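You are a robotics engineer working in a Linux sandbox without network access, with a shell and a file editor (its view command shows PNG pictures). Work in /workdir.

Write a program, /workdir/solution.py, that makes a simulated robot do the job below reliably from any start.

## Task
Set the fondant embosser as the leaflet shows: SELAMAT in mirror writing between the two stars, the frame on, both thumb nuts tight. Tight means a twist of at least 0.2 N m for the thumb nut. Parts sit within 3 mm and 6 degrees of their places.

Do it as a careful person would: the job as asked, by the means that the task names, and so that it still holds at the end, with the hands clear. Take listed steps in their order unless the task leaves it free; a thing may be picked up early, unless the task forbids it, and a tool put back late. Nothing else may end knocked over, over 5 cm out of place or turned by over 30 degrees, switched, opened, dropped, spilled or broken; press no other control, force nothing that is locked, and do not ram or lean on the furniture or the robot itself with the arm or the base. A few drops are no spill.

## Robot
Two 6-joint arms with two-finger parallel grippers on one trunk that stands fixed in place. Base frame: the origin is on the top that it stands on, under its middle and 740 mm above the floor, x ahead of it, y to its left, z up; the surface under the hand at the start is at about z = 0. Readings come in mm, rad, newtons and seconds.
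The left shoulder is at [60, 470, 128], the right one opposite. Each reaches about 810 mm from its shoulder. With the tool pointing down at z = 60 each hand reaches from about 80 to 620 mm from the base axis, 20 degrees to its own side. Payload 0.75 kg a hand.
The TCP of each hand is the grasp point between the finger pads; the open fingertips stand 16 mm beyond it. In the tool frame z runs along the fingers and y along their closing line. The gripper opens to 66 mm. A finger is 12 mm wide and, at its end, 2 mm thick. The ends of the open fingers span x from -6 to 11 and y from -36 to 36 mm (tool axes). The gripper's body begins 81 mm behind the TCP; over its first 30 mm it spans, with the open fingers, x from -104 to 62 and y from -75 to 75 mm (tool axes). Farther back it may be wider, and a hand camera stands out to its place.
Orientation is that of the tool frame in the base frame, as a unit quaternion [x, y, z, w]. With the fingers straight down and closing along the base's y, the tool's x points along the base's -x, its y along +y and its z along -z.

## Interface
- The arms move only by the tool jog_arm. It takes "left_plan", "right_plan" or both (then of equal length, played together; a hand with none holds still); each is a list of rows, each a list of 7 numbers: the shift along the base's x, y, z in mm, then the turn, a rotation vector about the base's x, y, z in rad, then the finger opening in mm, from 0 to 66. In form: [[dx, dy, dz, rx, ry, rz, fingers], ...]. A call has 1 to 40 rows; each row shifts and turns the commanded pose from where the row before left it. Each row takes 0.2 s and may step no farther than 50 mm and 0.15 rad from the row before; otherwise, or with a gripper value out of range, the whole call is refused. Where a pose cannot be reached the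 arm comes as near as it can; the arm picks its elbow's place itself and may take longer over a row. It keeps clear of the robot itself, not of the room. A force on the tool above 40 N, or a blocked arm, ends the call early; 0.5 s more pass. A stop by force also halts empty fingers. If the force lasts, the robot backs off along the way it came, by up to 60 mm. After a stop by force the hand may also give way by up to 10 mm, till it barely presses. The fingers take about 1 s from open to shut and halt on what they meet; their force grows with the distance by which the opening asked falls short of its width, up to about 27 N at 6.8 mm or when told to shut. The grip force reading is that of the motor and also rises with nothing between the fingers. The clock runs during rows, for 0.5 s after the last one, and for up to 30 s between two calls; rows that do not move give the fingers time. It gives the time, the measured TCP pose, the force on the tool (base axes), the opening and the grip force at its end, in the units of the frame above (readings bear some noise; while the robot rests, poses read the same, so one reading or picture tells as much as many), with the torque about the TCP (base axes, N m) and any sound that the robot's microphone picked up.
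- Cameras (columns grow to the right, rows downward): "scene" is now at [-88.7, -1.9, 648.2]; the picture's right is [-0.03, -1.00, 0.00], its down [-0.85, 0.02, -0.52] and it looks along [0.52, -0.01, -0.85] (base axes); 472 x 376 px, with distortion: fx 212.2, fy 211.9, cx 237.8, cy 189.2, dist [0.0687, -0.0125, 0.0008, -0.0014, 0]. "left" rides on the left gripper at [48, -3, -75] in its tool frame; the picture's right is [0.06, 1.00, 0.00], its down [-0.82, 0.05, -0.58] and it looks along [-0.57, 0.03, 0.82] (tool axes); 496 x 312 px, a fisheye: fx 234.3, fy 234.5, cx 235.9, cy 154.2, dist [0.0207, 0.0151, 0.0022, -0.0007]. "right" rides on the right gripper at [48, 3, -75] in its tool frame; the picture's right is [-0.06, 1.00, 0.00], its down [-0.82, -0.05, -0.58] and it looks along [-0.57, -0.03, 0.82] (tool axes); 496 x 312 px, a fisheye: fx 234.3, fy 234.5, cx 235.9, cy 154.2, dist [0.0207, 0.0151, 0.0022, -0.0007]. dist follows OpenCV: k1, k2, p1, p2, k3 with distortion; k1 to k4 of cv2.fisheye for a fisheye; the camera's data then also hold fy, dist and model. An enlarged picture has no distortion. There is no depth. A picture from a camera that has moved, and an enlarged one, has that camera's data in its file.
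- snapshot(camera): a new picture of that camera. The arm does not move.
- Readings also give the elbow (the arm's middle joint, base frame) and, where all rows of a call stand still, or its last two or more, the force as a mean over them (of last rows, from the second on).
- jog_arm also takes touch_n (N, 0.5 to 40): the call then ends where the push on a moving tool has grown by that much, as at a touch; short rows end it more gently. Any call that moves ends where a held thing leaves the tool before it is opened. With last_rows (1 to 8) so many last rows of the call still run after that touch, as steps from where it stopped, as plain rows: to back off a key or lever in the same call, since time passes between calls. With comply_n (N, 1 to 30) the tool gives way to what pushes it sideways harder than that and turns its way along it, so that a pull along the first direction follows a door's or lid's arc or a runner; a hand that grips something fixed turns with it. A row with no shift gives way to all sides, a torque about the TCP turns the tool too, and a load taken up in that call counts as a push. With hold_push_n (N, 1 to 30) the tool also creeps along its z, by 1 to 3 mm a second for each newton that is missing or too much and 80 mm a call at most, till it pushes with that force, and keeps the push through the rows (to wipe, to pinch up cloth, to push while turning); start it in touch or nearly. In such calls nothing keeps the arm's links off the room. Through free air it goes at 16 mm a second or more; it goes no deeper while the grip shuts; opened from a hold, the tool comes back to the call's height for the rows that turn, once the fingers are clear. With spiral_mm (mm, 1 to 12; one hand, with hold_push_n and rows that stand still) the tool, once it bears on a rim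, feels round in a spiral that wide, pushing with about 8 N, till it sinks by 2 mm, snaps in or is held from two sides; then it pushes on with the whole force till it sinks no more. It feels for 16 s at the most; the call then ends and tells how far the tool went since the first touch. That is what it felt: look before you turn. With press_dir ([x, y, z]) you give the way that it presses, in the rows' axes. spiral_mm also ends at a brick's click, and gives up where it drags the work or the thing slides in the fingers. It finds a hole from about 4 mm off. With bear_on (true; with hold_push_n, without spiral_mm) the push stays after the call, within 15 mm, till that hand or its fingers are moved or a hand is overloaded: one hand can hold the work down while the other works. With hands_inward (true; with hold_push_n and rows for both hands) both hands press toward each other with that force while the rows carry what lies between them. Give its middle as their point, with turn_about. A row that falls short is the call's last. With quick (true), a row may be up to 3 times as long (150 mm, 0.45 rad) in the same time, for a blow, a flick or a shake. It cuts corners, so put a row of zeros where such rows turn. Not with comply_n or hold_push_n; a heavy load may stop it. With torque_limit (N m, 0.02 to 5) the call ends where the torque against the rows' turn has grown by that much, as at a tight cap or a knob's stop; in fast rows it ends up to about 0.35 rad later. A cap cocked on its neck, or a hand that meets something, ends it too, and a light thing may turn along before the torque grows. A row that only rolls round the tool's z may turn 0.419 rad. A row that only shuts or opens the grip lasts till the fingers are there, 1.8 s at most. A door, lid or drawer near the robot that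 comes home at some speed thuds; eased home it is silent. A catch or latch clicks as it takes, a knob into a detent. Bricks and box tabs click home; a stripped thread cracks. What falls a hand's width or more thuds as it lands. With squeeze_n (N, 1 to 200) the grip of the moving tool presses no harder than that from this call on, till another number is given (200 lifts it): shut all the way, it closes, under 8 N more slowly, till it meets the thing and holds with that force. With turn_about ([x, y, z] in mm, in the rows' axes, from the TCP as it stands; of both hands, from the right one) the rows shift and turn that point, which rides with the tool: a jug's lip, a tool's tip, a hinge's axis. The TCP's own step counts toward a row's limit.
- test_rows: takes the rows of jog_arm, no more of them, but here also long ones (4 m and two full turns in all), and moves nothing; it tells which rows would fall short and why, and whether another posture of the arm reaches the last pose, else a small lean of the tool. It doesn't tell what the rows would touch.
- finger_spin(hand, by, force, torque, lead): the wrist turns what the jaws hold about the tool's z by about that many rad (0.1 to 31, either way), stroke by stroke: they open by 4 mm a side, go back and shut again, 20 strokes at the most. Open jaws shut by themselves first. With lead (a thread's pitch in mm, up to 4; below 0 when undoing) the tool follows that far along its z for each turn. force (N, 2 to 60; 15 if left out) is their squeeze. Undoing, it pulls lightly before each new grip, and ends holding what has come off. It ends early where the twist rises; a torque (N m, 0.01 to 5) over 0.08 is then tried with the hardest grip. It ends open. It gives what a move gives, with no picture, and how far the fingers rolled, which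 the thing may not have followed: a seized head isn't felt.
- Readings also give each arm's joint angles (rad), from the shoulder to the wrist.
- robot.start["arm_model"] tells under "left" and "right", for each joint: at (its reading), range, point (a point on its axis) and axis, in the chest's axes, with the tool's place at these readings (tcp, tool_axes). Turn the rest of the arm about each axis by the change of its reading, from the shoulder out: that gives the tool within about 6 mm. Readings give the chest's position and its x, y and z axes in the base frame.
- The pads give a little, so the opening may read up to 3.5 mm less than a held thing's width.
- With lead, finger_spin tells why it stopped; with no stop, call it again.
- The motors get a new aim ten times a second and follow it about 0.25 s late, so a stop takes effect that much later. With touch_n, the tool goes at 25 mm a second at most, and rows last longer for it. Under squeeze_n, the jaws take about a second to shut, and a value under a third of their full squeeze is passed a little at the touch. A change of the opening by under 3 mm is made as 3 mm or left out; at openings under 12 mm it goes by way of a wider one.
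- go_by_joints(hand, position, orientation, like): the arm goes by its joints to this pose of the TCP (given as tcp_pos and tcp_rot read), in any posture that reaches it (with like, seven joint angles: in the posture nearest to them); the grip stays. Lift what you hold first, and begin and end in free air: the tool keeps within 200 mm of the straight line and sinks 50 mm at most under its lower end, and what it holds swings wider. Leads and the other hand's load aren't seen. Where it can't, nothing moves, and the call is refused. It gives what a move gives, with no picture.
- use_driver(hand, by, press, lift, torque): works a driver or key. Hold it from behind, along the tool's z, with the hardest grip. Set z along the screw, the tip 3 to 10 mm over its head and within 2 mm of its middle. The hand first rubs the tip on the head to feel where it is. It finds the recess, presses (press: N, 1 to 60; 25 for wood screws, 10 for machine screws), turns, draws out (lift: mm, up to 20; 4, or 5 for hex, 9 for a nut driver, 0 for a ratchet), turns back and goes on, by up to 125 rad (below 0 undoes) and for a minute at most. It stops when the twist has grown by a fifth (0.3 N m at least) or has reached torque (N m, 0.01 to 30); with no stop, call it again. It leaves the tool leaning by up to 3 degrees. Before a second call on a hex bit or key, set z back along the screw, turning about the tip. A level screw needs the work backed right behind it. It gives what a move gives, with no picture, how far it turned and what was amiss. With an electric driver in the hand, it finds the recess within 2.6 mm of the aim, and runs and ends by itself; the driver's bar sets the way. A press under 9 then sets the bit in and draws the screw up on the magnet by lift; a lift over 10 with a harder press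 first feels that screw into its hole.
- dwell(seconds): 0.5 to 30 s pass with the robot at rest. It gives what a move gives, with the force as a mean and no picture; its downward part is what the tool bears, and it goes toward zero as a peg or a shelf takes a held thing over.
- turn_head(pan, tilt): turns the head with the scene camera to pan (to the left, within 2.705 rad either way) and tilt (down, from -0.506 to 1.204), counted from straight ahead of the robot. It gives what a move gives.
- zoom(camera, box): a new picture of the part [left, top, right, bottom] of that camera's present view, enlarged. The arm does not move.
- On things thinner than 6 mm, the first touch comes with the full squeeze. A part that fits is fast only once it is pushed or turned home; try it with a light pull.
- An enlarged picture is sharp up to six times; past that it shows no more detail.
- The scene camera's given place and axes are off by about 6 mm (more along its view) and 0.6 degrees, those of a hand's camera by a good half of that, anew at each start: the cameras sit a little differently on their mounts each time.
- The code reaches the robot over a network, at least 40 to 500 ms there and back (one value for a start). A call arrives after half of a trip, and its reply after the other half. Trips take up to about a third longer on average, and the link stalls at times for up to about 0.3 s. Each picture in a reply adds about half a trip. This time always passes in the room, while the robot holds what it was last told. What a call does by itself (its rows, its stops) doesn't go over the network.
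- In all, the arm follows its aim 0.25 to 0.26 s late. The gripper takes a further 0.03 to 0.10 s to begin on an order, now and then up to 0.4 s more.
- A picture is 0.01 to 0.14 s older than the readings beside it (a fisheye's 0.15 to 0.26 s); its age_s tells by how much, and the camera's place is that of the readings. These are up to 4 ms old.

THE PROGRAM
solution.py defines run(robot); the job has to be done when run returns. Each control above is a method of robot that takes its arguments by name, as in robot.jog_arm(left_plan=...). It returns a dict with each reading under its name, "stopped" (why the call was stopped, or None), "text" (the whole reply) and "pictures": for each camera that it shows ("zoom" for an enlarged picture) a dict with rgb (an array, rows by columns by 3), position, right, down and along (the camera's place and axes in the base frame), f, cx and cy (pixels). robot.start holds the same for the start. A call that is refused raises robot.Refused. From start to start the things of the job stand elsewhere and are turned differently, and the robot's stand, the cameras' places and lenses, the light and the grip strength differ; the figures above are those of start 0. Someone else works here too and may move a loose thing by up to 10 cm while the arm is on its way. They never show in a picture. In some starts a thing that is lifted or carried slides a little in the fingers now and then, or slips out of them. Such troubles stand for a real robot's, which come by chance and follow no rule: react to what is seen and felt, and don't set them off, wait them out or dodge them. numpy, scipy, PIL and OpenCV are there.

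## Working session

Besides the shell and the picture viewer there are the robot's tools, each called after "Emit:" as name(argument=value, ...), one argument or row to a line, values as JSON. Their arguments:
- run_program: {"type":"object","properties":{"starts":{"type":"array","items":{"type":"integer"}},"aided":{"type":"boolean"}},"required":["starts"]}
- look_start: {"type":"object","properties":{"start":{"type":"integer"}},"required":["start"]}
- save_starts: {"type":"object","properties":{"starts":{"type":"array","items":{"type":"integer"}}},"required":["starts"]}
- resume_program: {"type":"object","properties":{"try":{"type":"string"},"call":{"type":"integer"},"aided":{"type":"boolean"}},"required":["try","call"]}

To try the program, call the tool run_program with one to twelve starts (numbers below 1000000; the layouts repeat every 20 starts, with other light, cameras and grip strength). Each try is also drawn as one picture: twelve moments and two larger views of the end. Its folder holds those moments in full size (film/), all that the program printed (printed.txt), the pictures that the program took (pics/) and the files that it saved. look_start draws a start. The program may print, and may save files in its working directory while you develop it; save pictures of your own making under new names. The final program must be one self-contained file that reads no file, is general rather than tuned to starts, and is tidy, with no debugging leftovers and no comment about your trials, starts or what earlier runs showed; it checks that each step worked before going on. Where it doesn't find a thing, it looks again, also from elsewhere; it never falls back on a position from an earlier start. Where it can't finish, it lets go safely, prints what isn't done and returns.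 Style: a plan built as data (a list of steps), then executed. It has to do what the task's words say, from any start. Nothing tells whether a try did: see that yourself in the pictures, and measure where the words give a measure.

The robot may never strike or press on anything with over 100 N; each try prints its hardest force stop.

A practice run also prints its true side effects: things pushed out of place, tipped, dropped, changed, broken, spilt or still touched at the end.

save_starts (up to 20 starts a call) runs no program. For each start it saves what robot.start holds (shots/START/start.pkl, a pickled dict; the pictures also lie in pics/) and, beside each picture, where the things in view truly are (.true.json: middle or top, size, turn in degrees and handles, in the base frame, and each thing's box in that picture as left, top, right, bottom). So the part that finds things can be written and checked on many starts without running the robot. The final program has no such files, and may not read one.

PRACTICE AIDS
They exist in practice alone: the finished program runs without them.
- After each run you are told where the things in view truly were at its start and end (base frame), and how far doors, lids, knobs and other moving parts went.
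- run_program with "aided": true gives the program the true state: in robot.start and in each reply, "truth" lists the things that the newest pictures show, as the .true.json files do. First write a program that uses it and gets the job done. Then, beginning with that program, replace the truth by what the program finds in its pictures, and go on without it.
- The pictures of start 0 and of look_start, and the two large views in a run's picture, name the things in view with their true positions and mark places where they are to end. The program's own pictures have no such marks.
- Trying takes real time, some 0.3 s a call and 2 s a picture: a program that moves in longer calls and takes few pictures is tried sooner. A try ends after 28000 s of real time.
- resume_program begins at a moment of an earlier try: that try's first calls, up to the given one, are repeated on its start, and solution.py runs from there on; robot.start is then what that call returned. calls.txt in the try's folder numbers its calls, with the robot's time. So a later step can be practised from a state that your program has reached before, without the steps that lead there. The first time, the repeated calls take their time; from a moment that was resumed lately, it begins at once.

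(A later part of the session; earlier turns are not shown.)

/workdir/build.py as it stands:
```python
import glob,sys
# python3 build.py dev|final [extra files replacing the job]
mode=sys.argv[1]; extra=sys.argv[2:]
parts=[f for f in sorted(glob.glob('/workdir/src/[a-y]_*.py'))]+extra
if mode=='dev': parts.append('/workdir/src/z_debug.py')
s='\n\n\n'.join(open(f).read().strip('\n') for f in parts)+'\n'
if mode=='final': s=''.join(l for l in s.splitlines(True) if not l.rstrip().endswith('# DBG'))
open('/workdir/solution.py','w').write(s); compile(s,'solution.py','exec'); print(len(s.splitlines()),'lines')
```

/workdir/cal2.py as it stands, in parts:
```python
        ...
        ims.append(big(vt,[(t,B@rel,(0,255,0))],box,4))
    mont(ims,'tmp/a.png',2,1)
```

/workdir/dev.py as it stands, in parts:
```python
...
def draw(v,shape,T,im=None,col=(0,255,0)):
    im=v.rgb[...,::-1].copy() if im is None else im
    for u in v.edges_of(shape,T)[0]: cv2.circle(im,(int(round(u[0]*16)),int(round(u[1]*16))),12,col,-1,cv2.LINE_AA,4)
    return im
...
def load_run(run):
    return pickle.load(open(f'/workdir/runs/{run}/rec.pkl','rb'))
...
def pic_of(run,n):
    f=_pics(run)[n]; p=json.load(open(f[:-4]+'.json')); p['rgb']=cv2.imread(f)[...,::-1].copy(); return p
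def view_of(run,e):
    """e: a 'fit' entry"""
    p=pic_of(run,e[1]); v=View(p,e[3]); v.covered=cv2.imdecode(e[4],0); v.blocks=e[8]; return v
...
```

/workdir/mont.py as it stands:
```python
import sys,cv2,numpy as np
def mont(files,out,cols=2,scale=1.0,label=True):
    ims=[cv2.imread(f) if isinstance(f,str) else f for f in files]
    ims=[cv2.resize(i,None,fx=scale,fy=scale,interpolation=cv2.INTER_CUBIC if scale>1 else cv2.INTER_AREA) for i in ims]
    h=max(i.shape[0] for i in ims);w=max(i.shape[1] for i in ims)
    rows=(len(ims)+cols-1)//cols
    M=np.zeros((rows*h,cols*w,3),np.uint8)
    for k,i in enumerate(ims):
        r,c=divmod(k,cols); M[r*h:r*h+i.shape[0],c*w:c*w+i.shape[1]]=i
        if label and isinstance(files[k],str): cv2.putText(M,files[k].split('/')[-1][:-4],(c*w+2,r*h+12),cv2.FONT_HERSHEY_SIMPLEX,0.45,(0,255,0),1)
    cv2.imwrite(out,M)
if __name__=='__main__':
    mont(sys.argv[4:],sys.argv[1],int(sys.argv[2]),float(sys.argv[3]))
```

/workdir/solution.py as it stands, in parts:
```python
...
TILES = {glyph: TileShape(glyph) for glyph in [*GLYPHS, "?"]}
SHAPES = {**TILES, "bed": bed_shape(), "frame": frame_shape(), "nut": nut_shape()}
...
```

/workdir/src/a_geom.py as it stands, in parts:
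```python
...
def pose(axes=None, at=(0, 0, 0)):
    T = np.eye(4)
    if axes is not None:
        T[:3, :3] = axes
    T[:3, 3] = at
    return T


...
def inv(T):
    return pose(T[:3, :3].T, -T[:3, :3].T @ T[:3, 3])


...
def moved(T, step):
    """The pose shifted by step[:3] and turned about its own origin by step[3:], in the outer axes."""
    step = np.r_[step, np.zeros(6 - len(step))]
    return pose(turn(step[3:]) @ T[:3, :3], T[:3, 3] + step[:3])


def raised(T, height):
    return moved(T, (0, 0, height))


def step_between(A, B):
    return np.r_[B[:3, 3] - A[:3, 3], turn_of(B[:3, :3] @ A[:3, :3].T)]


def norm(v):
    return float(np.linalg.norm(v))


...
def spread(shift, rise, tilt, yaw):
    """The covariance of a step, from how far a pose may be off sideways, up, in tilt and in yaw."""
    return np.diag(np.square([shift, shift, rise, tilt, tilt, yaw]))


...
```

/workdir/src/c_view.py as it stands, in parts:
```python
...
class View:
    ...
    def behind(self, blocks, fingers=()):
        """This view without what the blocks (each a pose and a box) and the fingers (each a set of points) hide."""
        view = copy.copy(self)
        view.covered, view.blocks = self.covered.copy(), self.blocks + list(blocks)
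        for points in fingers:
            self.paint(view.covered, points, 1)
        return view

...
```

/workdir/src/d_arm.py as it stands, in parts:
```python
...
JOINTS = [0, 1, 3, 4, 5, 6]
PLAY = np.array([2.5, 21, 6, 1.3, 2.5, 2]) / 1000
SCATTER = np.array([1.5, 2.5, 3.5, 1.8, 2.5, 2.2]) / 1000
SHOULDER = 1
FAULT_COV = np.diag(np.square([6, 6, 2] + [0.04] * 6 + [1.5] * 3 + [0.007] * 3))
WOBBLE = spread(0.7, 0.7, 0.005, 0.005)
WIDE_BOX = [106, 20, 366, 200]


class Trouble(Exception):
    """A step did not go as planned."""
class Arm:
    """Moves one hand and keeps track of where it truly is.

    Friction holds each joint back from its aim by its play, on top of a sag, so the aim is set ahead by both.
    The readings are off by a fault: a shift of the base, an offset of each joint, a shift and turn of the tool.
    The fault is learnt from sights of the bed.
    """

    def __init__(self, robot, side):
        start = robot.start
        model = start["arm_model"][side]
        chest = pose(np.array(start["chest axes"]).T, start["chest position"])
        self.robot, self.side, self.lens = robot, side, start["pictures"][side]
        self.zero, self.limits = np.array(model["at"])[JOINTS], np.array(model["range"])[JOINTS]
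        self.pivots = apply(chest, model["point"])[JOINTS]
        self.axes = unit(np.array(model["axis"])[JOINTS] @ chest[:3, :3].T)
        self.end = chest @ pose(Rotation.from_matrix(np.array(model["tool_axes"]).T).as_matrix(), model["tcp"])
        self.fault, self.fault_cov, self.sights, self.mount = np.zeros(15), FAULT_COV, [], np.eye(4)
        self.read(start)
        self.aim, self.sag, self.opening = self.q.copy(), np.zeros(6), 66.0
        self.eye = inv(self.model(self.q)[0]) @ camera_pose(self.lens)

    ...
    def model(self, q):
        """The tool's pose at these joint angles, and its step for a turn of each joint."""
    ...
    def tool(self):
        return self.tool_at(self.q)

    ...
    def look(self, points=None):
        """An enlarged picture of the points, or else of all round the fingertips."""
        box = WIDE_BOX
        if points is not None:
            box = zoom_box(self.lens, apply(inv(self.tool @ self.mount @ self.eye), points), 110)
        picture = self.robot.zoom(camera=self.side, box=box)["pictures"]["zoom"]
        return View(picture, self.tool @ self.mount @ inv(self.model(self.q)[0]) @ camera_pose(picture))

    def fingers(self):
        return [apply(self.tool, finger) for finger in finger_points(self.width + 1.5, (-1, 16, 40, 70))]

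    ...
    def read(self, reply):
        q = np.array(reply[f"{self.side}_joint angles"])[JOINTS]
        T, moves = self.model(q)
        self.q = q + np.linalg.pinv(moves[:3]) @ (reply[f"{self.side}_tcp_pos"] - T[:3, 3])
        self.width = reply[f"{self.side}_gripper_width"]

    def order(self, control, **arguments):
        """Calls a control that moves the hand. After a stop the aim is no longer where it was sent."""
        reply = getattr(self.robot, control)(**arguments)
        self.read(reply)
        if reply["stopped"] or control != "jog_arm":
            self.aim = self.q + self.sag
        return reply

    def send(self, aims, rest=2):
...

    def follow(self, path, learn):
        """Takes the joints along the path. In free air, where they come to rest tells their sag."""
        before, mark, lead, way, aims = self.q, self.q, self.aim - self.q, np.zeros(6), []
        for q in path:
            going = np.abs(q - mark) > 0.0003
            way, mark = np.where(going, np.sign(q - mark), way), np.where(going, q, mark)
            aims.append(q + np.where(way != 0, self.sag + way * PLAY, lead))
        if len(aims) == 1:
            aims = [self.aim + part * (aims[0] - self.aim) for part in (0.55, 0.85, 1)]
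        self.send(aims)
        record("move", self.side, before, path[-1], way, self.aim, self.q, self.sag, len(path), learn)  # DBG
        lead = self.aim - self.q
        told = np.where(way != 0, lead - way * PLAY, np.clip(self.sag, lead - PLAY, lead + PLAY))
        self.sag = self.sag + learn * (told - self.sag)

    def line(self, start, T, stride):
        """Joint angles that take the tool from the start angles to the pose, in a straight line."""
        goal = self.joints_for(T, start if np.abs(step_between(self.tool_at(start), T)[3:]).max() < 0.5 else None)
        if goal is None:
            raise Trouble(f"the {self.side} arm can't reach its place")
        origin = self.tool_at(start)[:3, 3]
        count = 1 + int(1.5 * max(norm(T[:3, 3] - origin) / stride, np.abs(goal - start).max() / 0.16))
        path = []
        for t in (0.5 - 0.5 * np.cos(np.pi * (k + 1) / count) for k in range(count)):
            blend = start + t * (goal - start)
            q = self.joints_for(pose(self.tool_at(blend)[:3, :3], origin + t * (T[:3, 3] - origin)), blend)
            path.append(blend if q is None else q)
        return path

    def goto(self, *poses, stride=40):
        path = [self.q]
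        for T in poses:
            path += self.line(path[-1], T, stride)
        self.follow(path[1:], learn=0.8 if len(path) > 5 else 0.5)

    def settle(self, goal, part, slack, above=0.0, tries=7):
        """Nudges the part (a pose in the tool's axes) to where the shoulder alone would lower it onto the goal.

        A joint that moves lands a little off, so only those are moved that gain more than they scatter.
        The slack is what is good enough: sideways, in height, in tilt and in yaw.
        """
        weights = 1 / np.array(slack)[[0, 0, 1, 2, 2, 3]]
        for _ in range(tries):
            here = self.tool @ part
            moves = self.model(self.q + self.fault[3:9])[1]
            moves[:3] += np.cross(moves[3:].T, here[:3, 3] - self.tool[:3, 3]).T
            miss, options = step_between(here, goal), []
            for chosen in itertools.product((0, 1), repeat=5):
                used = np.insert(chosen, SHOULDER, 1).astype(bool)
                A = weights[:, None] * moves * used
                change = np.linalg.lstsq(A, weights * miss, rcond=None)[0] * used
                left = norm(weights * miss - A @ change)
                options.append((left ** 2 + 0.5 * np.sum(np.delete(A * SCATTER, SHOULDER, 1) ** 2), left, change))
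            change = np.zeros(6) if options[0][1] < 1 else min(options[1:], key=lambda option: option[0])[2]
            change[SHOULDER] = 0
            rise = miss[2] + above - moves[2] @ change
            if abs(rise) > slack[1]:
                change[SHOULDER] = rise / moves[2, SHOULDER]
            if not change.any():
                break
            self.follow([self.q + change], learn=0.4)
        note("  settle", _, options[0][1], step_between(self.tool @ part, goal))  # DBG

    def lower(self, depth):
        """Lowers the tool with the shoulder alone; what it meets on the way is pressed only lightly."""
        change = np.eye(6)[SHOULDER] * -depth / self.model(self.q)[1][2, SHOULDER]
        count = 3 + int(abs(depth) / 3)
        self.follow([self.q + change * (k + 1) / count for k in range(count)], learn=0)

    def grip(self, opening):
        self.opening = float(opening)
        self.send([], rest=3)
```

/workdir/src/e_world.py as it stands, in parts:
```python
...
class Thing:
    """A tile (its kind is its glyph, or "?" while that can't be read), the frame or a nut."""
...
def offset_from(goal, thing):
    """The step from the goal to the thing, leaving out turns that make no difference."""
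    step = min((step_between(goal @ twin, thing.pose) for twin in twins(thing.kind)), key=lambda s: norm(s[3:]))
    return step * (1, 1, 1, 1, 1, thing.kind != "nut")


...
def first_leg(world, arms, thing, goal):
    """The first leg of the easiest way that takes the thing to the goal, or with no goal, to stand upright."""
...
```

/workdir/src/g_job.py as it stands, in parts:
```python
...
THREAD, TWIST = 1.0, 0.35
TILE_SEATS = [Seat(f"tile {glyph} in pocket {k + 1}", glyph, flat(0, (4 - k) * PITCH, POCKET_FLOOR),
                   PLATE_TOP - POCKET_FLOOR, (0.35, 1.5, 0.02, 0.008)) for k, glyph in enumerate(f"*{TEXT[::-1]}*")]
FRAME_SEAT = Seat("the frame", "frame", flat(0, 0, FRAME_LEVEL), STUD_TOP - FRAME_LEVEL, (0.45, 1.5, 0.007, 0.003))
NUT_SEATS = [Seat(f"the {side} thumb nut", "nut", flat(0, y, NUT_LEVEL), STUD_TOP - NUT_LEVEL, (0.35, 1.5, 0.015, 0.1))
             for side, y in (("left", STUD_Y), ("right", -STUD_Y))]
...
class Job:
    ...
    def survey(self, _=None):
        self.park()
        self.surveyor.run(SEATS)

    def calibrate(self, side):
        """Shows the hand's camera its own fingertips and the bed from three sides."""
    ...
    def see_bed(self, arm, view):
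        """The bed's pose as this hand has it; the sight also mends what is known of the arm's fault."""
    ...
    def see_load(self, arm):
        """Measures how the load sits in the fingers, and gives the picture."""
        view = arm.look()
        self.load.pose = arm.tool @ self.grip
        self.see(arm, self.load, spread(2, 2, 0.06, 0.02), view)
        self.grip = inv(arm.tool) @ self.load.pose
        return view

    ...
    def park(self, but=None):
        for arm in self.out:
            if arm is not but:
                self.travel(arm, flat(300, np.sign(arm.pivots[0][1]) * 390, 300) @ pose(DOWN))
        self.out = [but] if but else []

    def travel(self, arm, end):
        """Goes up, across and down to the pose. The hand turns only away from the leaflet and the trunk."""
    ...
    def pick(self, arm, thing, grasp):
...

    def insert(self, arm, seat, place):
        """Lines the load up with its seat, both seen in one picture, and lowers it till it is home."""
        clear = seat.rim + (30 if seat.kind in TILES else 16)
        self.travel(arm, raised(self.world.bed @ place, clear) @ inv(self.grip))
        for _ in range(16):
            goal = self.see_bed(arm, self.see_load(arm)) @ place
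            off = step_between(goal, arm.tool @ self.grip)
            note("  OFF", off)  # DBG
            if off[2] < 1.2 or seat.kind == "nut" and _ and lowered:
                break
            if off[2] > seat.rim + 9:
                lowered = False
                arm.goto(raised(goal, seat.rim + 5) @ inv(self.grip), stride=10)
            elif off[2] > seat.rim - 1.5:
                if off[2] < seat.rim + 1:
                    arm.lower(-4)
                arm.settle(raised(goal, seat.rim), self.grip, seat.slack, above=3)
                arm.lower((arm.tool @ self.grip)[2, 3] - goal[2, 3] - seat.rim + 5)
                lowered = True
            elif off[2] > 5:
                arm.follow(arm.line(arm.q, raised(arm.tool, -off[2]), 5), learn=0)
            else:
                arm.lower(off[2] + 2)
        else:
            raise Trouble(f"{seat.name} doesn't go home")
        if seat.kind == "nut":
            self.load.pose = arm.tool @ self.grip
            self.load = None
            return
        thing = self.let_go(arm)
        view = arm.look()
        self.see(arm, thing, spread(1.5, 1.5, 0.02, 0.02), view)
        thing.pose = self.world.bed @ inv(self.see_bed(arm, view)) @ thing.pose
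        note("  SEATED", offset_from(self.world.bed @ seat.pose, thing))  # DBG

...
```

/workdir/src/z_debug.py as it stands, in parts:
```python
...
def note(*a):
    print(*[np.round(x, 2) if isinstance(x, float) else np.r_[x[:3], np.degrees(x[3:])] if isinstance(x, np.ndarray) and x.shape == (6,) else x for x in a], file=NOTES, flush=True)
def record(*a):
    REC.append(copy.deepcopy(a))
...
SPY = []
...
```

```bash
cd /workdir && python3 - <<'EOF'
s=open('src/d_arm.py').read()
s=s.replace('''PLAY = np.array([2.5, 21, 6, 1.3, 2.5, 2]) / 1000
SCATTER = np.array([1.5, 2.5, 3.5, 1.8, 2.5, 2.2]) / 1000
SHOULDER = 1
''','''SHOULDER = 1
PLAY = np.array([2.3, 0, 5, 1.1, 2.3, 2.2]) / 1000
SCATTER = np.array([1.5, 2.5, 3.5, 1.8, 2.5, 2.2]) / 1000
SAG = np.r_[0, 0, -7, 0, 0, 0, 4.6e-5, 2.5e-5, 4.5e-5, np.zeros(6)]
SAG_COV = np.diag(np.square(np.r_[2, 2, 5, 0.02, 0.02, 0.01, 5e-6, 5e-6, 5e-6, SCATTER]))
''')
s=s.replace('''    Friction holds each joint back from its aim by its play, on top of a sag, so the aim is set ahead by both.
''','''    Each joint comes to rest short of its aim, so the aim is given a lead. The lead is learnt on the way; it is made
    of an offset of the commanded pose, the sag of shoulder and elbow, friction, and a rest that changes with posture.
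''')
s=s.replace('''        self.aim, self.sag, self.opening = self.q.copy(), np.zeros(6), 66.0
''','''        self.aim, self.sag, self.sag_cov, self.opening = self.q, SAG, SAG_COV, 66.0
''')
s=s.replace('''            self.aim = self.q + self.sag
        return reply
''','''            self.aim, self.sag, self.sag_cov = self.q, SAG, SAG_COV
        return reply
''')
i=s.index('    def follow('); j=s.index('    def line(')
s=s[:i]+'''    def lead_terms(self, q, way):
        """How each unknown adds to the lead of joints that have come to q this way (1 or -1 for each)."""
        T, moves = self.model(q)
        lever = moves[2] - 100 * np.cross(moves[3:].T, T[:3, 2])[:, 2]
        offset = np.linalg.pinv(moves)
        return np.c_[offset[:, :3], offset[:, 3:] @ T[:3, :3], np.diag(lever)[:, 1:3],
                     np.diag(way * np.abs(lever))[:, SHOULDER], np.eye(6)]

    def follow(self, path, free=True):
        """Takes the joints along the path. In free air, where they come to rest tells more about their lead."""
        kept = np.r_[np.ones(9), np.full(6, np.exp(-0.1 - norm(path[-1] - self.q) / 0.5))]
        self.sag, self.sag_cov = kept * self.sag, np.outer(kept, kept) * self.sag_cov + (1 - kept ** 2) * SAG_COV
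        before = self.q  # DBG
        mark, lead, way, aims = self.q, self.aim - self.q, np.zeros(6), []
        for q in path:
            going = np.abs(q - mark) > 0.0003
            way, mark = np.where(going, np.sign(q - mark), way), np.where(going, q, mark)
            aims.append(q + np.where(way != 0, self.lead_terms(q, way) @ self.sag + way * PLAY, lead))
        if len(aims) == 1:
            aims = [self.aim + part * (aims[0] - self.aim) for part in (0.55, 0.85, 1)]
        self.send(aims)
        record("move", self.side, before, path[-1], way, self.aim, self.q, self.sag, len(path), free)  # DBG
        if free:
            terms = self.lead_terms(path[-1], way)[way != 0]
            doubt = terms @ self.sag_cov @ terms.T + np.diag(SCATTER[way != 0] ** 2)
            gain = self.sag_cov @ terms.T @ np.linalg.inv(doubt)
            self.sag = self.sag + gain @ (path[-1] - self.q)[way != 0]
            self.sag_cov = self.sag_cov - gain @ terms @ self.sag_cov

'''+s[j:]
s=s.replace("self.follow(path[1:], learn=0.8 if len(path) > 5 else 0.5)","self.follow(path[1:], free)").replace("def goto(self, *poses, stride=40):","def goto(self, *poses, stride=40, free=True):")
s=s.replace("self.follow([self.q + change], learn=0.4)","self.follow([self.q + change])").replace("for k in range(count)], learn=0)","for k in range(count)], free=False)")
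open('src/d_arm.py','w').write(s)
s=open('src/g_job.py').read()
s=s.replace("5), learn=0)","5), free=False)")
open('src/g_job.py','w').write(s)
EOF
cat > tmp/p3.py <<'EOF'
def measure(job, arm, place):
    goal = job.see_bed(arm, job.see_load(arm)) @ place
    return goal, step_between(goal, arm.tool @ job.grip)
def run(robot):
    job = Job(robot); job.survey(); w = job.world
    side = "left"
    job.calibrate(side); arm = job.arms[side]
    for seat in TILE_SEATS[1:7]:
        for thing in w.things:
            if thing.kind == seat.kind:
                try: leg = first_leg(w, [arm], thing, w.bed @ seat.pose)
                except Trouble: continue
                if leg.last: break
        else: continue
        break
    job.pick(arm, thing, leg.grasp)
    res = collections.defaultdict(list)
    for k in range(7):
        for method in "ABC":
            place = TILE_SEATS[k].pose @ inv(seat.pose) @ inv(w.bed) @ leg.end
            job.travel(arm, raised(w.bed @ place, 16) @ inv(job.grip))
            goal, off = measure(job, arm, place); g0 = job.grip.copy()
            note("HOVER", k, method, off); n0 = SPY[0].n
            if method in "AB":
                arm.goto(raised(goal, 8) @ inv(job.grip), stride=10)
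                arm.settle(raised(goal, 4), job.grip, (0.45, 1.5, 0.02, 0.01), above=4, tries=5 if method == "A" else 1)
                arm.lower((arm.tool @ job.grip)[2, 3] - goal[2, 3] + 1)
                note("  lowered", step_between(goal, arm.tool @ job.grip))
                if method == "B":
                    r = arm.order("jog_arm", **{side + "_plan": [[0] * 6 + [0]] * 3}, hold_push_n=3, spiral_mm=3, press_dir=[0, 0, -1])
                    note("  spiral", r["text"].split("time")[0][:400])
            else:
                lean = np.r_[0, 0, 0, -0.07, 0.05, 0]      # the corner toward +x, +y is lowest
                at = lambda x, y, z, s=1: moved(goal, np.r_[x, y, z, 0, 0, 0] + s * lean) @ inv(job.grip)
                arm.goto(at(-1.8, -1.8, 10), stride=10)
                arm.settle(at(-1.8, -1.8, 4) @ job.grip, job.grip, (0.9, 1.5, 0.02, 0.012), above=5, tries=3)
                arm.lower((arm.tool @ job.grip)[2, 3] - goal[2, 3] - 1.5)
                note("  lowered", step_between(goal, arm.tool @ job.grip))
                arm.goto(at(3, 3, 0.5), at(3, 3, -1.5), stride=1.5, free=False)
                note("  slid", step_between(goal, arm.tool @ job.grip))
                arm.goto(at(0, 0, -2, 0), stride=1.5, free=False)
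            goal, off = measure(job, arm, place)
            note("RESULT", k, method, SPY[0].n - n0, off, "slip", step_between(g0, job.grip))
            res[method].append(round(float(off[2]), 1))
    print(dict(res))
EOF
python3 build.py dev tmp/p3.py
```

```text
1234 lines
```

Emit:
run_program(
  starts=[1,4],
  aided=true,
)

```text
start 1: the program crashed; ended at 377 s after 163 calls; force stops 0; side effects: embosser a2 is still touched; picture: runs/013_start1/film.png
truly, at the start (base frame, mm): star tile middle [178.0, 211.0, 26.0], turned -96.0 degrees; letter t tile middle [176.0, -262.0, 26.0], turned -118.0 degrees; letter a tile middle [334.0, 158.0, 26.0], turned -106.0 degrees; letter m tile middle [304.0, -245.0, 26.0], turned -121.0 degrees; letter a tile middle [233.0, 325.0, 26.0], turned -60.0 degrees; letter l tile middle [228.0, -113.0, 26.0], turned 15.0 degrees; letter e tile middle [372.0, 317.0, 26.0], turned 139.0 degrees; letter s tile middle [422.0, 186.0, 26.0], turned -11.0 degrees; star tile middle [329.0, -350.0, 26.0], turned 13.0 degrees; clamp frame middle [425.0, -35.0, 28.0], turned -90.0 degrees; thumb nut middle [425.0, -245.0, 24.0], turned 180.0 degrees; thumb nut middle [425.0, -310.0, 24.0], turned 180.0 degrees; embosser bed middle [305.0, -35.0, 34.0], turned -90.0 degrees; embosser work board middle [325.0, -35.0, 12.0], turned -90.0 degrees; fondant embosser leaflet middle [615.0, 90.0, 133.0], turned -91.0 degrees
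truly, at the end (base frame, mm): star tile middle [178.0, 211.0, 26.0], turned -96.0 degrees; letter t tile middle [176.0, -262.0, 26.0], turned -118.0 degrees; letter a tile middle [306.0, -49.0, 43.0], turned -90.0 degrees; letter m tile middle [304.0, -245.0, 26.0], turned -121.0 degrees; letter a tile middle [233.0, 325.0, 26.0], turned -60.0 degrees; letter l tile middle [228.0, -113.0, 26.0], turned 15.0 degrees; letter e tile middle [372.0, 317.0, 26.0], turned 139.0 degrees; letter s tile middle [422.0, 186.0, 26.0], turned -11.0 degrees; star tile middle [329.0, -350.0, 26.0], turned 13.0 degrees; clamp frame middle [425.0, -35.0, 28.0], turned -90.0 degrees; thumb nut middle [425.0, -245.0, 24.0], turned 180.0 degrees; thumb nut middle [425.0, -310.0, 24.0], turned 180.0 degrees; embosser bed middle [305.0, -34.0, 34.0], turned -90.0 degrees; embosser work board middle [325.0, -35.0, 12.0], turned -90.0 degrees; fondant embosser leaflet middle [615.0, 90.0, 133.0], turned -91.0 degrees
calls 163 pictures 42 cpu 16
Traceback (most recent call last):
  File "solution.py", line 1232, in run
    _run(SPY[0])
    ~~~~^^^^^^^^
  File "solution.py", line 1193, in run
    goal, off = measure(job, arm, place)
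                ~~~~~~~^^^^^^^^^^^^^^^^^
  File "solution.py", line 1153, in measure
    goal = job.see_bed(arm, job.see_load(arm)) @ place
                            ~~~~~~~~~~~~^^^^^
  File "solution.py", line 1033, in see_load
    self.see(arm, self.load, spread(2, 2, 0.06, 0.02), view)
    ~~~~~~~~^^^^^^^^^^^^^^^^^^^^^^^^^^^^^^^^^^^^^^^^^^^^^^^^
  File "solution.py", line 1026, in see
    raise Trouble("a part is not where it was")
<run_path>.Trouble: a part is not where it was

start 4: the program crashed; ended at 342 s after 154 calls; force stops 0; side effects: embosser a2 is still touched; picture: runs/013_start4/film.png
truly, at the start (base frame, mm): star tile middle [228.0, 318.0, 26.0], turned 54.0 degrees; letter t tile middle [204.0, -140.0, 26.0], turned -124.0 degrees; letter a tile middle [387.0, 159.0, 26.0], turned 45.0 degrees; letter m tile middle [369.0, -236.0, 26.0], turned 73.0 degrees; letter a tile middle [197.0, 139.0, 26.0], turned -63.0 degrees; letter l tile middle [218.0, 37.0, 26.0], turned 28.0 degrees; letter e tile middle [308.0, 200.0, 26.0], turned 114.0 degrees; letter s tile middle [416.0, 272.0, 26.0], turned 164.0 degrees; star tile middle [403.0, -394.0, 26.0], turned 30.0 degrees; clamp frame middle [425.0, -35.0, 28.0], turned -90.0 degrees; thumb nut middle [420.0, -237.0, 24.0], turned 162.0 degrees; thumb nut middle [425.0, -310.0, 24.0], turned 180.0 degrees; embosser bed middle [305.0, -35.0, 34.0], turned -90.0 degrees; embosser work board middle [325.0, -35.0, 12.0], turned -90.0 degrees; fondant embosser leaflet middle [620.0, -87.0, 133.0], turned -89.0 degrees
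truly, at the end (base frame, mm): star tile middle [228.0, 318.0, 26.0], turned 54.0 degrees; letter t tile middle [204.0, -140.0, 26.0], turned -124.0 degrees; letter a tile middle [305.0, -34.0, 38.0], turned -91.0 degrees; letter m tile middle [369.0, -236.0, 26.0], turned 73.0 degrees; letter a tile middle [197.0, 139.0, 26.0], turned -63.0 degrees; letter l tile middle [218.0, 37.0, 26.0], turned 28.0 degrees; letter e tile middle [308.0, 200.0, 26.0], turned 114.0 degrees; letter s tile middle [416.0, 272.0, 26.0], turned 164.0 degrees; star tile middle [403.0, -394.0, 26.0], turned 30.0 degrees; clamp frame middle [425.0, -35.0, 28.0], turned -90.0 degrees; thumb nut middle [420.0, -237.0, 24.0], turned 162.0 degrees; thumb nut middle [425.0, -310.0, 24.0], turned 180.0 degrees; embosser bed middle [305.0, -34.0, 34.0], turned -90.0 degrees; embosser work board middle [325.0, -35.0, 12.0], turned -90.0 degrees; fondant embosser leaflet middle [620.0, -87.0, 133.0], turned -89.0 degrees
calls 154 pictures 38 cpu 20
Traceback (most recent call last):
  File "solution.py", line 1232, in run
    _run(SPY[0])
    ~~~~^^^^^^^^
  File "solution.py", line 1172, in run
    job.travel(arm, raised(w.bed @ place, 16) @ inv(job.grip))
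    ~~~~~~~~~~^^^^^^^^^^^^^^^^^^^^^^^^^^^^^^^^^^^^^^^^^^^^^^^^
  File "solution.py", line 1054, in travel
    arm.goto(*stops[1:])
    ~~~~~~~~^^^^^^^^^^^^
  File "solution.py", line 652, in goto
    path += self.line(path[-1], T, stride)
            ~~~~~~~~~^^^^^^^^^^^^^^^^^^^^^
  File "solution.py", line 639, in line
    raise Trouble(f"the {self.side} arm can't reach its place")
<run_path>.Trouble: the left arm can't reach its place
```

```bash
cd /workdir && for s in 1 4; do grep -v "  bed\|  see\|CALL" runs/013_start$s/notes.txt | cut -c1-260 | sed -n 6,75p; echo; done
```

```text
  settle 0 0.51 [-0.49  0.61 -3.76  0.01  0.07  0.15]
  lowered [-0.34  0.19  0.48  0.55  0.28 -0.  ]
RESULT 0 A 3 [-0.48 -0.29 -0.14 -0.09  0.04  0.16] slip [-0.51 -0.17  0.19 -0.24 -0.7  -0.17]
HOVER 0 B [-0.06  0.26 13.99  1.    0.38 -0.26]
  settle 0 1.09 [ 0.15  0.51 -4.1   0.01 -0.05 -0.17]
  lowered [-0.33  0.36  0.04  0.47  0.37  0.23]
  spiral 
RESULT 0 B 5 [ 0.41  0.05  0.76  1.44  1.72 -0.36] slip [-0.06 -0.47 -0.18 -0.15  0.14  0.16]
HOVER 0 C [13.77 -1.24 20.8  -0.2   0.2   0.29]
  settle 2 6.28 [-1.97 -3.2  -2.06 -0.66 -0.65 -0.13]
  lowered [-0.53  0.4   1.51 -3.13  3.51  0.14]
  slid [ 0.52 -1.06  1.77 -4.01  3.71  0.18]
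RESULT 0 C 8 [ 0.6  -0.36  0.53  1.56  0.59  0.22] slip [ 0.54 -0.17 -0.1   0.02  1.2   0.11]
HOVER 1 A [ 8.28 -0.47 16.37 -1.18 -0.12  0.1 ]
  settle 4 3.14 [ 0.76 -0.6  -3.   -0.32 -1.36  0.25]
  lowered [-0.23  0.22  0.84  0.6   1.35 -0.25]
RESULT 1 A 8 [-0.5   0.19  0.67  0.24  1.26 -0.15] slip [-0.05 -0.19  0.05 -0.08 -0.34 -0.08]
HOVER 1 B [ 7.28 -0.59 17.02 -0.04 -0.04  0.29]
  settle 0 13.49 [-2.3  -4.7  -1.23 -1.01 -0.47 -0.45]
  lowered [2.32 4.74 5.34 1.28 0.26 0.23]
  spiral 
RESULT 1 B 5 [-5.69  3.62  4.88  2.86  0.8   1.8 ] slip [-0.24  0.27 -0.49 -0.67  0.35  0.06]
HOVER 1 C [ 0.94 -4.83 20.47  0.19  0.42  2.07]
  settle 2 1.72 [ 1.11 -2.95 -1.93 -0.71 -0.91 -0.15]
  lowered [-3.66  0.7   4.11 -3.15  3.88  0.11]
  slid [ 5.68  0.91  6.39 -4.44  2.69  1.  ]
RESULT 1 C 8 [ 6.58  0.05  4.82 -0.13  0.12  1.26] slip [-0.16 -0.05 -0.12  0.28  0.09  0.01]
HOVER 2 A [ 4.23  0.18 16.59  0.22  0.29  1.46]
  settle 4 3.71 [ 0.84 -0.44 -4.26 -0.72 -0.92 -0.38]
  lowered [-0.43  0.68  0.68  1.07  0.94  0.35]
RESULT 2 A 8 [-0.54  0.09  0.31  0.65  0.75  0.38] slip [-0.41 -0.1   0.1  -0.15 -0.44 -0.04]
HOVER 2 B [ 2.45 -3.44 20.79  0.09  0.2   0.7 ]
  settle 0 4.37 [ 0.23 -1.74 -0.85 -0.94 -0.7  -0.3 ]
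  lowered [-0.23  1.85  4.85  0.95  0.71  0.19]
STOPPED 86 jog_arm stopped in row 3 (left hand): it sank and bears again, or is held from two sides; the commanded pose is now the measured one
  spiral 
RESULT 2 B 5 [ 0.35 -0.71  1.08  2.96  2.35  0.55] slip [-0.2  -0.19  0.07 -0.   -0.05 -0.04]
HOVER 2 C [ 2.53 -5.04 23.54 -1.48 -0.69  0.26]
  settle 2 0.52 [-0.11  0.76 -2.69  0.44  0.06 -0.02]
  lowered [-1.11 -3.51  5.53 -4.62  2.69  0.03]
  slid [-0.71 -3.23  5.46 -5.25  2.49 -0.75]
RESULT 2 C 8 [-0.69 -2.59  4.59 -1.47 -0.54  0.23] slip [ 0.35  0.1  -0.03 -0.08 -0.01 -0.31]
HOVER 3 A [ 0.15  0.39 16.12 -0.47  0.04 -0.12]
  settle 4 2.18 [-0.17  0.33 -1.98  0.08  0.34  0.01]
  lowered [-0.17 -0.18  3.96  0.06 -0.26  0.09]
RESULT 3 A 8 [-0.44  0.17  0.73  1.24  0.26  0.21] slip [ 0.19 -0.35  3.    0.55  1.14 -0.15]
HOVER 3 B [ 2.36 -2.   22.49  0.06 -0.18  0.1 ]
  settle 0 2.96 [ 0.49  0.16 -3.14  0.21  0.2   0.14]
  lowered [-0.27  0.44  0.98  0.03 -0.2  -0.03]
  spiral 
RESULT 3 B 5 [ 5.99 -5.86  4.97  0.32 -0.34  0.3 ] slip [-0.04 -0.25  0.41 -0.23  0.02 -0.06]
HOVER 3 C [ 1.36 -4.13 10.66  1.25  0.74  0.26]
  settle 2 3.48 [ 1.6  -0.81 -2.43 -0.27 -0.76  0.09]
  lowered [-2.63 -0.35  4.62 -3.61  3.76  0.09]
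  slid [ 5.21 -1.46  6.46 -4.81  2.57  0.31]
RESULT 3 C 8 [ 5.29 -3.61  4.74 -0.69 -0.5   0.21] slip [-0.05  0.1   0.24 -0.2   0.13 -0.04]
HOVER 4 A [ 3.34 -4.83 23.19  0.96 -0.28  0.24]
  settle 0 0.8 [-0.26  0.46 -3.93 -0.49 -0.03 -0.12]
  lowered [-0.54  0.65  1.43  0.77  0.49  0.02]
RESULT 4 A 3 [-0.31  0.06  0.48  0.67  0.39 -0.2 ] slip [-0.19  0.32  0.57 -0.17 -0.07  0.21]
HOVER 4 B [ 1.16 -1.64 15.81 -0.05  0.08  0.28]
  settle 0 1.0 [ 0.44 -0.23  1.26 -0.35 -0.26 -0.  ]
  lowered [-0.34 -0.06  1.09  0.57  0.26 -0.06]
  spiral 
RESULT 4 B 5 [-0.61  1.42  0.56  1.77  0.43 -0.13] slip [ 0.75  0.09 -0.29 -0.25  0.24  0.28]
HOVER 4 C [ 5.38 -0.98 16.35 -0.52  0.55  0.97]
  settle 2 3.97 [ 1.63 -2.66 -2.14 -0.4  -1.09  0.31]
  lowered [-2.74  0.65  5.02 -3.62  3.82  0.04]
  slid [ 5.79  1.07  6.84 -4.32  2.74  0.29]
RESULT 4 C 8 [ 6.87  0.02  4.85  0.52 -0.57  0.84] slip [ 0.3   0.24  0.36 -0.43  0.88 -0.07]

  settle 3 0.82 [-0.33  0.46 -4.91  0.68  0.26  0.2 ]
  lowered [-0.67 -0.31  0.56 -0.04  0.26 -0.19]
RESULT 0 A 6 [-0.5  -0.34  0.29  0.33  0.26  0.  ] slip [-0.23  0.01  0.4  -0.08  0.26 -0.17]
HOVER 0 B [ 1.51 -0.59 15.19  0.02  0.12  0.25]
  settle 0 4.45 [ 0.49  0.72 -2.17  0.47 -0.07  0.07]
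  lowered [-0.67 -1.78  5.   -0.64  0.03  0.01]
STOPPED 35 jog_arm stopped in row 3 (left hand): it sank and bears again, or is held from two sides; the commanded pose is now the measured one
  spiral 
RESULT 0 B 5 [ 0.48 -0.65  0.36  0.83  0.73 -0.12] slip [-0.21  0.01  0.14  0.02  0.25  0.07]
HOVER 0 C [ 3.17 -4.15 20.61 -1.21 -0.48 -0.24]
  settle 2 0.7 [-0.37  0.98 -5.08  0.58  0.23 -0.04]
  lowered [-2.26 -1.17  4.45 -4.36  2.76  0.09]
  slid [-1.7  -1.3   3.96 -4.96  2.91  0.25]
RESULT 0 C 8 [-0.41 -0.24  0.17 -0.44 -0.09  0.05] slip [-0.34  0.11 -0.23  0.09 -0.15 -0.21]
HOVER 1 A [-0.02  1.15 16.36  0.5  -0.05  0.02]
  settle 4 0.67 [-0.54  1.4  -4.5   0.5   0.17  0.07]
  lowered [ 0.2  -0.24  0.33  0.13  0.18 -0.04]
RESULT 1 A 8 [ 0.27 -0.3   0.26  0.44  0.12 -0.06] slip [-0.01 -0.17  0.14 -0.02  0.31 -0.  ]
HOVER 1 B [-0.39  0.22 16.67 -0.28 -0.01  0.06]
  settle 0 4.19 [ 0.19 -0.66 -1.26  0.04 -0.12  0.14]
  lowered [ 0.36 -0.22  0.26 -0.03  0.01 -0.09]
  spiral 
RESULT 1 B 5 [-7.34 -0.13  4.86  0.64 -0.01  0.21] slip [-0.2   0.23  0.11 -0.42  0.03  0.06]
HOVER 1 C [-2.07  2.24 29.78 -0.14 -0.25  0.37]
  settle 2 2.16 [-0.29  0.45 -7.29  0.6   0.59 -0.03]
  lowered [-1.5  -1.85  7.06 -4.39  2.25 -0.04]
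  slid [-2.63  0.94  4.64 -4.68  2.92  0.05]
RESULT 1 C 8 [-3.98  3.04  4.82 -0.34  0.36 -0.14] slip [-0.51  0.25  0.21  0.1  -0.08  0.09]
HOVER 2 A [-2.69  3.09 23.73  0.21 -0.06  0.07]
  settle 4 1.0 [ -1.58   1.54 -12.42   1.36   1.26  -0.05]
  lowered [ 0.82 -0.35  4.31 -0.39 -0.59  0.01]
RESULT 2 A 8 [ 1.16 -0.08  4.2  -0.3  -0.64  0.02] slip [ 0.06  0.15  0.18 -0.06  0.08 -0.02]
HOVER 2 B [-2.68  2.73 18.61  0.13  0.02  0.13]
  settle 0 4.34 [ 0.68  0.36 -5.76  0.2   0.06 -0.22]
  lowered [ 0.27  0.2   2.42  0.12 -0.21  0.16]
  spiral 
RESULT 2 B 5 [-0.45 -0.3   0.03  0.2  -0.39 -0.31] slip [ 0.03  0.21  0.16 -0.18  0.02 -0.03]
HOVER 2 C [-0.72  7.27 20.69 -0.77 -0.37  0.47]
  settle 2 0.96 [-1.24  1.6  -8.07  1.48  0.47  0.11]
  lowered [-1.84 -1.29  6.06 -4.69  2.77 -0.21]
  slid [-1.05  0.33  3.7  -4.95  2.72 -0.24]
RESULT 2 C 8 [-2.73  4.33  4.66 -0.22 -0.23  0.02] slip [-0.29  0.35 -0.13 -0.17 -0.11 -0.04]
HOVER 3 A [-2.24  6.55 20.94  0.17 -0.23  0.2 ]
  settle 4 1.31 [-0.41  2.1  -7.93  1.    0.28  0.1 ]
  lowered [-0.32 -0.11  4.23 -0.31 -0.32 -0.21]
RESULT 3 A 8 [-0.49 -0.12  4.28 -0.34 -0.38 -0.28] slip [-0.25 -0.46 -0.08 -0.05 -0.01  0.05]
HOVER 3 B [ 0.3   0.96 19.12  0.15 -0.04  0.11]
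  settle 0 7.65 [ 0.88 -0.12 -3.28  0.34  0.36  0.07]
  lowered [-0.51 -0.02  3.4  -0.51 -0.58  0.29]
  spiral 
RESULT 3 B 5 [ 1.31 -1.46  4.49  0.74 -0.29  0.64] slip [ 0.45  0.01 -0.27  0.38  0.07  0.14]
HOVER 3 C [ 1.87 -2.9  16.68 -0.21 -0.41  1.05]
  settle 2 2.43 [-2.51  2.84 -9.67  0.78  1.07 -0.43]
  lowered [-0.35 -3.42  5.21 -4.24  2.21  0.45]
  slid [ 2.68  0.91  5.75 -4.47  2.36  0.36]
RESULT 3 C 8 [-0.46 -0.08  0.28 -0.16 -1.05  0.68] slip [-0.5   0.03  0.02 -0.84 -0.05 -0.27]
HOVER 4 A [-0.01 -4.07 35.7  -0.57 -1.16  0.57]
  settle 4 1.98 [-1.25  0.85 -6.69  0.33  0.6  -0.09]
  lowered [-0.43  0.22  0.61 -0.25 -0.19  0.16]
RESULT 4 A 8 [-0.25  1.59  0.61  2.06 -0.28  0.11] slip [ 1.38  0.01 -0.35  0.    2.31  0.04]
HOVER 4 B [ 0.89 -3.91 23.76 -2.77 -0.49  0.19]
  settle 0 6.29 [ -2.42   4.53 -11.76   1.49   0.93  -0.13]
  lowered [ 1.36 -2.68  4.86 -0.64 -0.61  0.19]
STOPPED 143 jog_arm stopped in row 3 (left hand): it sank and bears again, or is held from two sides; the commanded pose is now the measured one
  spiral 
RESULT 4 B 5 [-0.56  0.07  0.95 -0.8  -0.22  0.4 ] slip [-0.48  0.28  0.13 -0.17 -0.78 -0.11]
HOVER 4 C [ 0.23 -3.61 20.38 -0.77 -0.51  0.04]
  settle 2 0.71 [-0.8   1.74 -5.35  0.53 -0.09  0.02]
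  lowered [-1.62 -2.02  5.17 -3.93  3.22 -0.04]
  slid [ 0.    0.18  1.58 -4.68  3.11 -0.19]
```

```bash
cd /workdir; tail -14 runs/013_start1/notes.txt | cut -c1-200; cat > tmp/u3.py <<'EOF'
import sys; sys.path.insert(0,'/workdir')
from dev import *
# usage: run n1 n2 ... : overlay of all fits at those calls
run=sys.argv[1]; R=load_run(run); ims=[]
ns=[int(a) for a in sys.argv[2:]]
for n in ns:
    es=[e for e in R if e[0]=='fit' and e[1]==n]
    im=pic_of(run,n)['rgb'][...,::-1].copy()
    im=np.clip(255*(im/max(np.percentile(im,98),1))**0.75,0,255).astype(np.uint8)
    for e in es:
        if e[2] in SHAPES:
            v=view_of(run,e); im=draw(v,SHAPES[e[2]],e[7][0],im,(0,0,255) if e[2]=='bed' else (0,255,0))
    cv2.putText(im,str(n),(4,16),0,0.6,(0,255,255),2); ims.append(im)
mont(ims,'tmp/a.png',min(3,len(ims)),1)
EOF
python3 tmp/u3.py 013_start1 158 163 2>&1 | tail -1
```

```text
  bed 148 0.81 [ 1.9  -2.25 -1.83  0.14 -0.17  0.07]
HOVER 5 A [3.77 4.21 6.15 3.55 0.64 0.83]
  settle 4 3.98 [ 0.97 -0.7  -4.65 -0.81 -1.18  0.07]
  lowered [-1.76  2.54  3.46  1.14  1.22  0.08]
  see A 156 0.79 [ 0.39  0.33 -0.44  0.63 -0.69 -0.03]
  bed 156 0.83 [-0.69  0.4  -0.18 -0.03 -0.01  0.19]
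RESULT 5 A 8 [-3.25  4.38  4.58  1.61  0.66  0.2 ] slip [ 0.36  0.4   0.41 -0.69  0.63  0.06]
  see A 158 0.79 [-0.22 -0.23  0.5  -0.12 -0.1   0.01]
  bed 158 0.83 [-0.59  0.71 -0.02  0.04 -0.19  0.12]
HOVER 5 B [ 5.26 -0.65 24.2  -0.48 -0.51  0.62]
  settle 0 5.42 [ 1.3  -1.95 -0.01 -0.34 -0.51  0.11]
  lowered [-0.95  1.18  4.14  0.23  0.45 -0.11]
  spiral 
  see A 163 0.56 [ 0.76  4.01  1.31  5.27 -2.02 -0.54]
```

```bash
cd /workdir && python3 - <<'EOF'
s=open('src/d_arm.py').read()
s=s.replace('''            self.aim, self.sag, self.sag_cov = self.q, SAG, SAG_COV
        return reply''','''            self.aim, self.sag, self.sag_cov = self.q, np.r_[np.zeros(6), self.sag[6:]], SAG_COV
        return reply''')
open('src/d_arm.py','w').write(s)
s=open('src/g_job.py').read()
i=s.index('    def insert('); j=s.index('        if seat.kind == "nut":\n            self.load.pose')
s=s[:i]+'''    def insert(self, arm, seat, place):
        """Lines the load up with its seat, both seen in one picture, and lowers it till it is home."""
        self.travel(arm, raised(self.world.bed @ place, seat.rim + (30 if seat.kind in TILES else 16)) @ inv(self.grip))
        for k in range(14):
            goal = self.see_bed(arm, self.see_load(arm)) @ place
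            off = step_between(goal, arm.tool @ self.grip)
            note("  OFF", off)  # DBG
            if off[2] < 1.8 or seat.kind == "nut" and k > 1:
                break
            if off[2] > seat.rim + 10:
                arm.goto(raised(goal, seat.rim + 6) @ inv(self.grip), stride=10)
            elif off[2] > seat.rim - 1.3:
                if off[2] < seat.rim + 2:
                    arm.lower(off[2] - seat.rim - 4, free=False)
                arm.settle(raised(goal, seat.rim), self.grip, seat.slack, above=4, tries=6)
                arm.lower((arm.tool @ self.grip)[2, 3] - goal[2, 3] - seat.rim + 5)
            elif off[2] > 5:
                arm.goto(raised(arm.tool, -off[2]), stride=5, free=False)
            else:
                arm.lower(off[2] + 2)
        else:
            raise Trouble(f"{seat.name} doesn't go home")
'''+s[j:]
s=s.replace("arm.lower(off[2] - seat.rim - 4, free=False)","arm.lower(off[2] - seat.rim - 4)")
open('src/g_job.py','w').write(s)
EOF
cat > tmp/p4.py <<'EOF'
def run(robot):
    job = Job(robot); job.survey(); w = job.world
    job.calibrate("right"); arm = job.arms["right"]; job.arms.pop("left")
    job.seat(FRAME_SEAT)
    seat = NUT_SEATS[1]
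    job.seat(seat)
    nut = min((t for t in w.things if t.kind == "nut"), key=lambda t: norm(t.pose[:3, 3] - (w.bed @ seat.pose)[:3, 3]))
    for k in range(6):
        reply = arm.order("finger_spin", hand=arm.side, by=12 if k == 0 else 25, force=15, torque=TWIST, lead=THREAD)
        note("spin", reply["text"][:900], arm.tool[:3, 3], arm.width, arm.q)
        arm.opening = arm.width
        view = arm.look()
        fit = view.behind([], arm.fingers()).fit(nut.shape, nut.pose, spread(1.5, 4, 0.02, 0.001))
        note("nut", SPY[0].n, fit.share, offset_from(w.bed @ seat.pose, Thing("nut", fit.pose)), [t["centre"] for t in robot.truth if "nut" in t["name"]])
        nut.pose = fit.pose
    arm.grip(45)
    job.park()
EOF
python3 build.py dev tmp/p4.py
```

```text
1203 lines
```

Emit:
run_program(
  starts=[1],
  aided=true,
)

```text
start 1: the program crashed; ended at 70 s after 26 calls; force stops 0; side effects: embosser frame is still touched; picture: runs/014_start1/film.png
truly, at the start (base frame, mm): star tile middle [178.0, 211.0, 26.0], turned -96.0 degrees; letter t tile middle [176.0, -262.0, 26.0], turned -118.0 degrees; letter a tile middle [334.0, 158.0, 26.0], turned -106.0 degrees; letter m tile middle [304.0, -245.0, 26.0], turned -121.0 degrees; letter a tile middle [233.0, 325.0, 26.0], turned -60.0 degrees; letter l tile middle [228.0, -113.0, 26.0], turned 15.0 degrees; letter e tile middle [372.0, 317.0, 26.0], turned 139.0 degrees; letter s tile middle [422.0, 186.0, 26.0], turned -11.0 degrees; star tile middle [329.0, -350.0, 26.0], turned 13.0 degrees; clamp frame middle [425.0, -35.0, 28.0], turned -90.0 degrees; thumb nut middle [425.0, -245.0, 24.0], turned 180.0 degrees; thumb nut middle [425.0, -310.0, 24.0], turned 180.0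 degrees; embosser bed middle [305.0, -35.0, 34.0], turned -90.0 degrees; embosser work board middle [325.0, -35.0, 12.0], turned -90.0 degrees; fondant embosser leaflet middle [615.0, 90.0, 133.0], turned -91.0 degrees
truly, at the end (base frame, mm): star tile middle [178.0, 211.0, 26.0], turned -96.0 degrees; letter t tile middle [176.0, -262.0, 26.0], turned -118.0 degrees; letter a tile middle [334.0, 158.0, 26.0], turned -106.0 degrees; letter m tile middle [304.0, -245.0, 26.0], turned -121.0 degrees; letter a tile middle [233.0, 325.0, 26.0], turned -60.0 degrees; letter l tile middle [228.0, -113.0, 26.0], turned 15.0 degrees; letter e tile middle [372.0, 317.0, 26.0], turned 139.0 degrees; letter s tile middle [422.0, 186.0, 26.0], turned -11.0 degrees; star tile middle [329.0, -350.0, 26.0], turned 13.0 degrees; clamp frame middle [306.0, -35.0, 73.0], turned 90.0 degrees; thumb nut middle [425.0, -245.0, 24.0], turned 180.0 degrees; thumb nut middle [425.0, -310.0, 24.0], turned 180.0 degrees; embosser bed middle [305.0, -35.0, 34.0], turned -90.0 degrees; embosser work board middle [325.0, -35.0, 12.0], turned -90.0 degrees; fondant embosser leaflet middle [615.0, 90.0, 133.0], turned -91.0 degrees
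calls 26 pictures 9 cpu 3
Traceback (most recent call last):
  File "solution.py", line 1201, in run
    _run(SPY[0])
    ~~~~^^^^^^^^
  File "solution.py", line 1152, in run
    job.seat(FRAME_SEAT)
    ~~~~~~~~^^^^^^^^^^^^
  File "solution.py", line 987, in seat
    self.insert(leg.arm, seat, seat.pose @ inv(start) @ leg.end)
    ~~~~~~~~~~~^^^^^^^^^^^^^^^^^^^^^^^^^^^^^^^^^^^^^^^^^^^^^^^^^
  File "solution.py", line 1098, in insert
    goal = self.see_bed(arm, self.see_load(arm)) @ place
           ~~~~~~~~~~~~^^^^^^^^^^^^^^^^^^^^^^^^^
  File "solution.py", line 1014, in see_bed
    raise Trouble("the bed is not where it was")
<run_path>.Trouble: the bed is not where it was
```

```bash
cd /workdir && cat runs/014_start1/notes.txt | cut -c1-200; python3 tmp/u3.py 014_start1 $(grep "see frame" runs/014_start1/notes.txt | awk '{print $3}')
```

```text
CALL 3 snapshot {'camera': 'scene'} taken
tips right 0.86 [ 0.47 -0.78 -3.77  0.01  0.01 -0.  ]
  bed 6 0.82 [-8.    1.15  1.73  3.59  1.59  0.15]
  bed 8 0.84 [ 2.28  0.33 -0.78  0.2   0.62 -0.07]
  bed 10 0.84 [-0.89 -0.08 -0.69  0.16 -0.42  0.05]
  bed 13 0.82 [ 0.15 -0.4  -0.2   0.14 -0.08  0.01]
leg frame right True [425. -35.  24.] [305. -35.  31.] lean 0.0
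  see frame 16 0.72 [ 1.27  2.64  2.67  0.1  -0.88  0.09]
  see frame 18 0.7 [-0.59 -0.35 -0.63  0.   -0.61 -0.03]
  settle 1 0.47 [ 0.16  0.06 -1.81 -0.15 -0.39 -0.23]
  settle 2 0.68 [ 0.75  0.24 -0.32 -0.04  0.25  0.27]
  width 51.3
  see frame 26 0.78 [ 0.1   0.2   0.32 -0.4  -1.9  -0.12]
  bed 26 0.0 [ 0.  0.  0. -0. -0.  0.]
```

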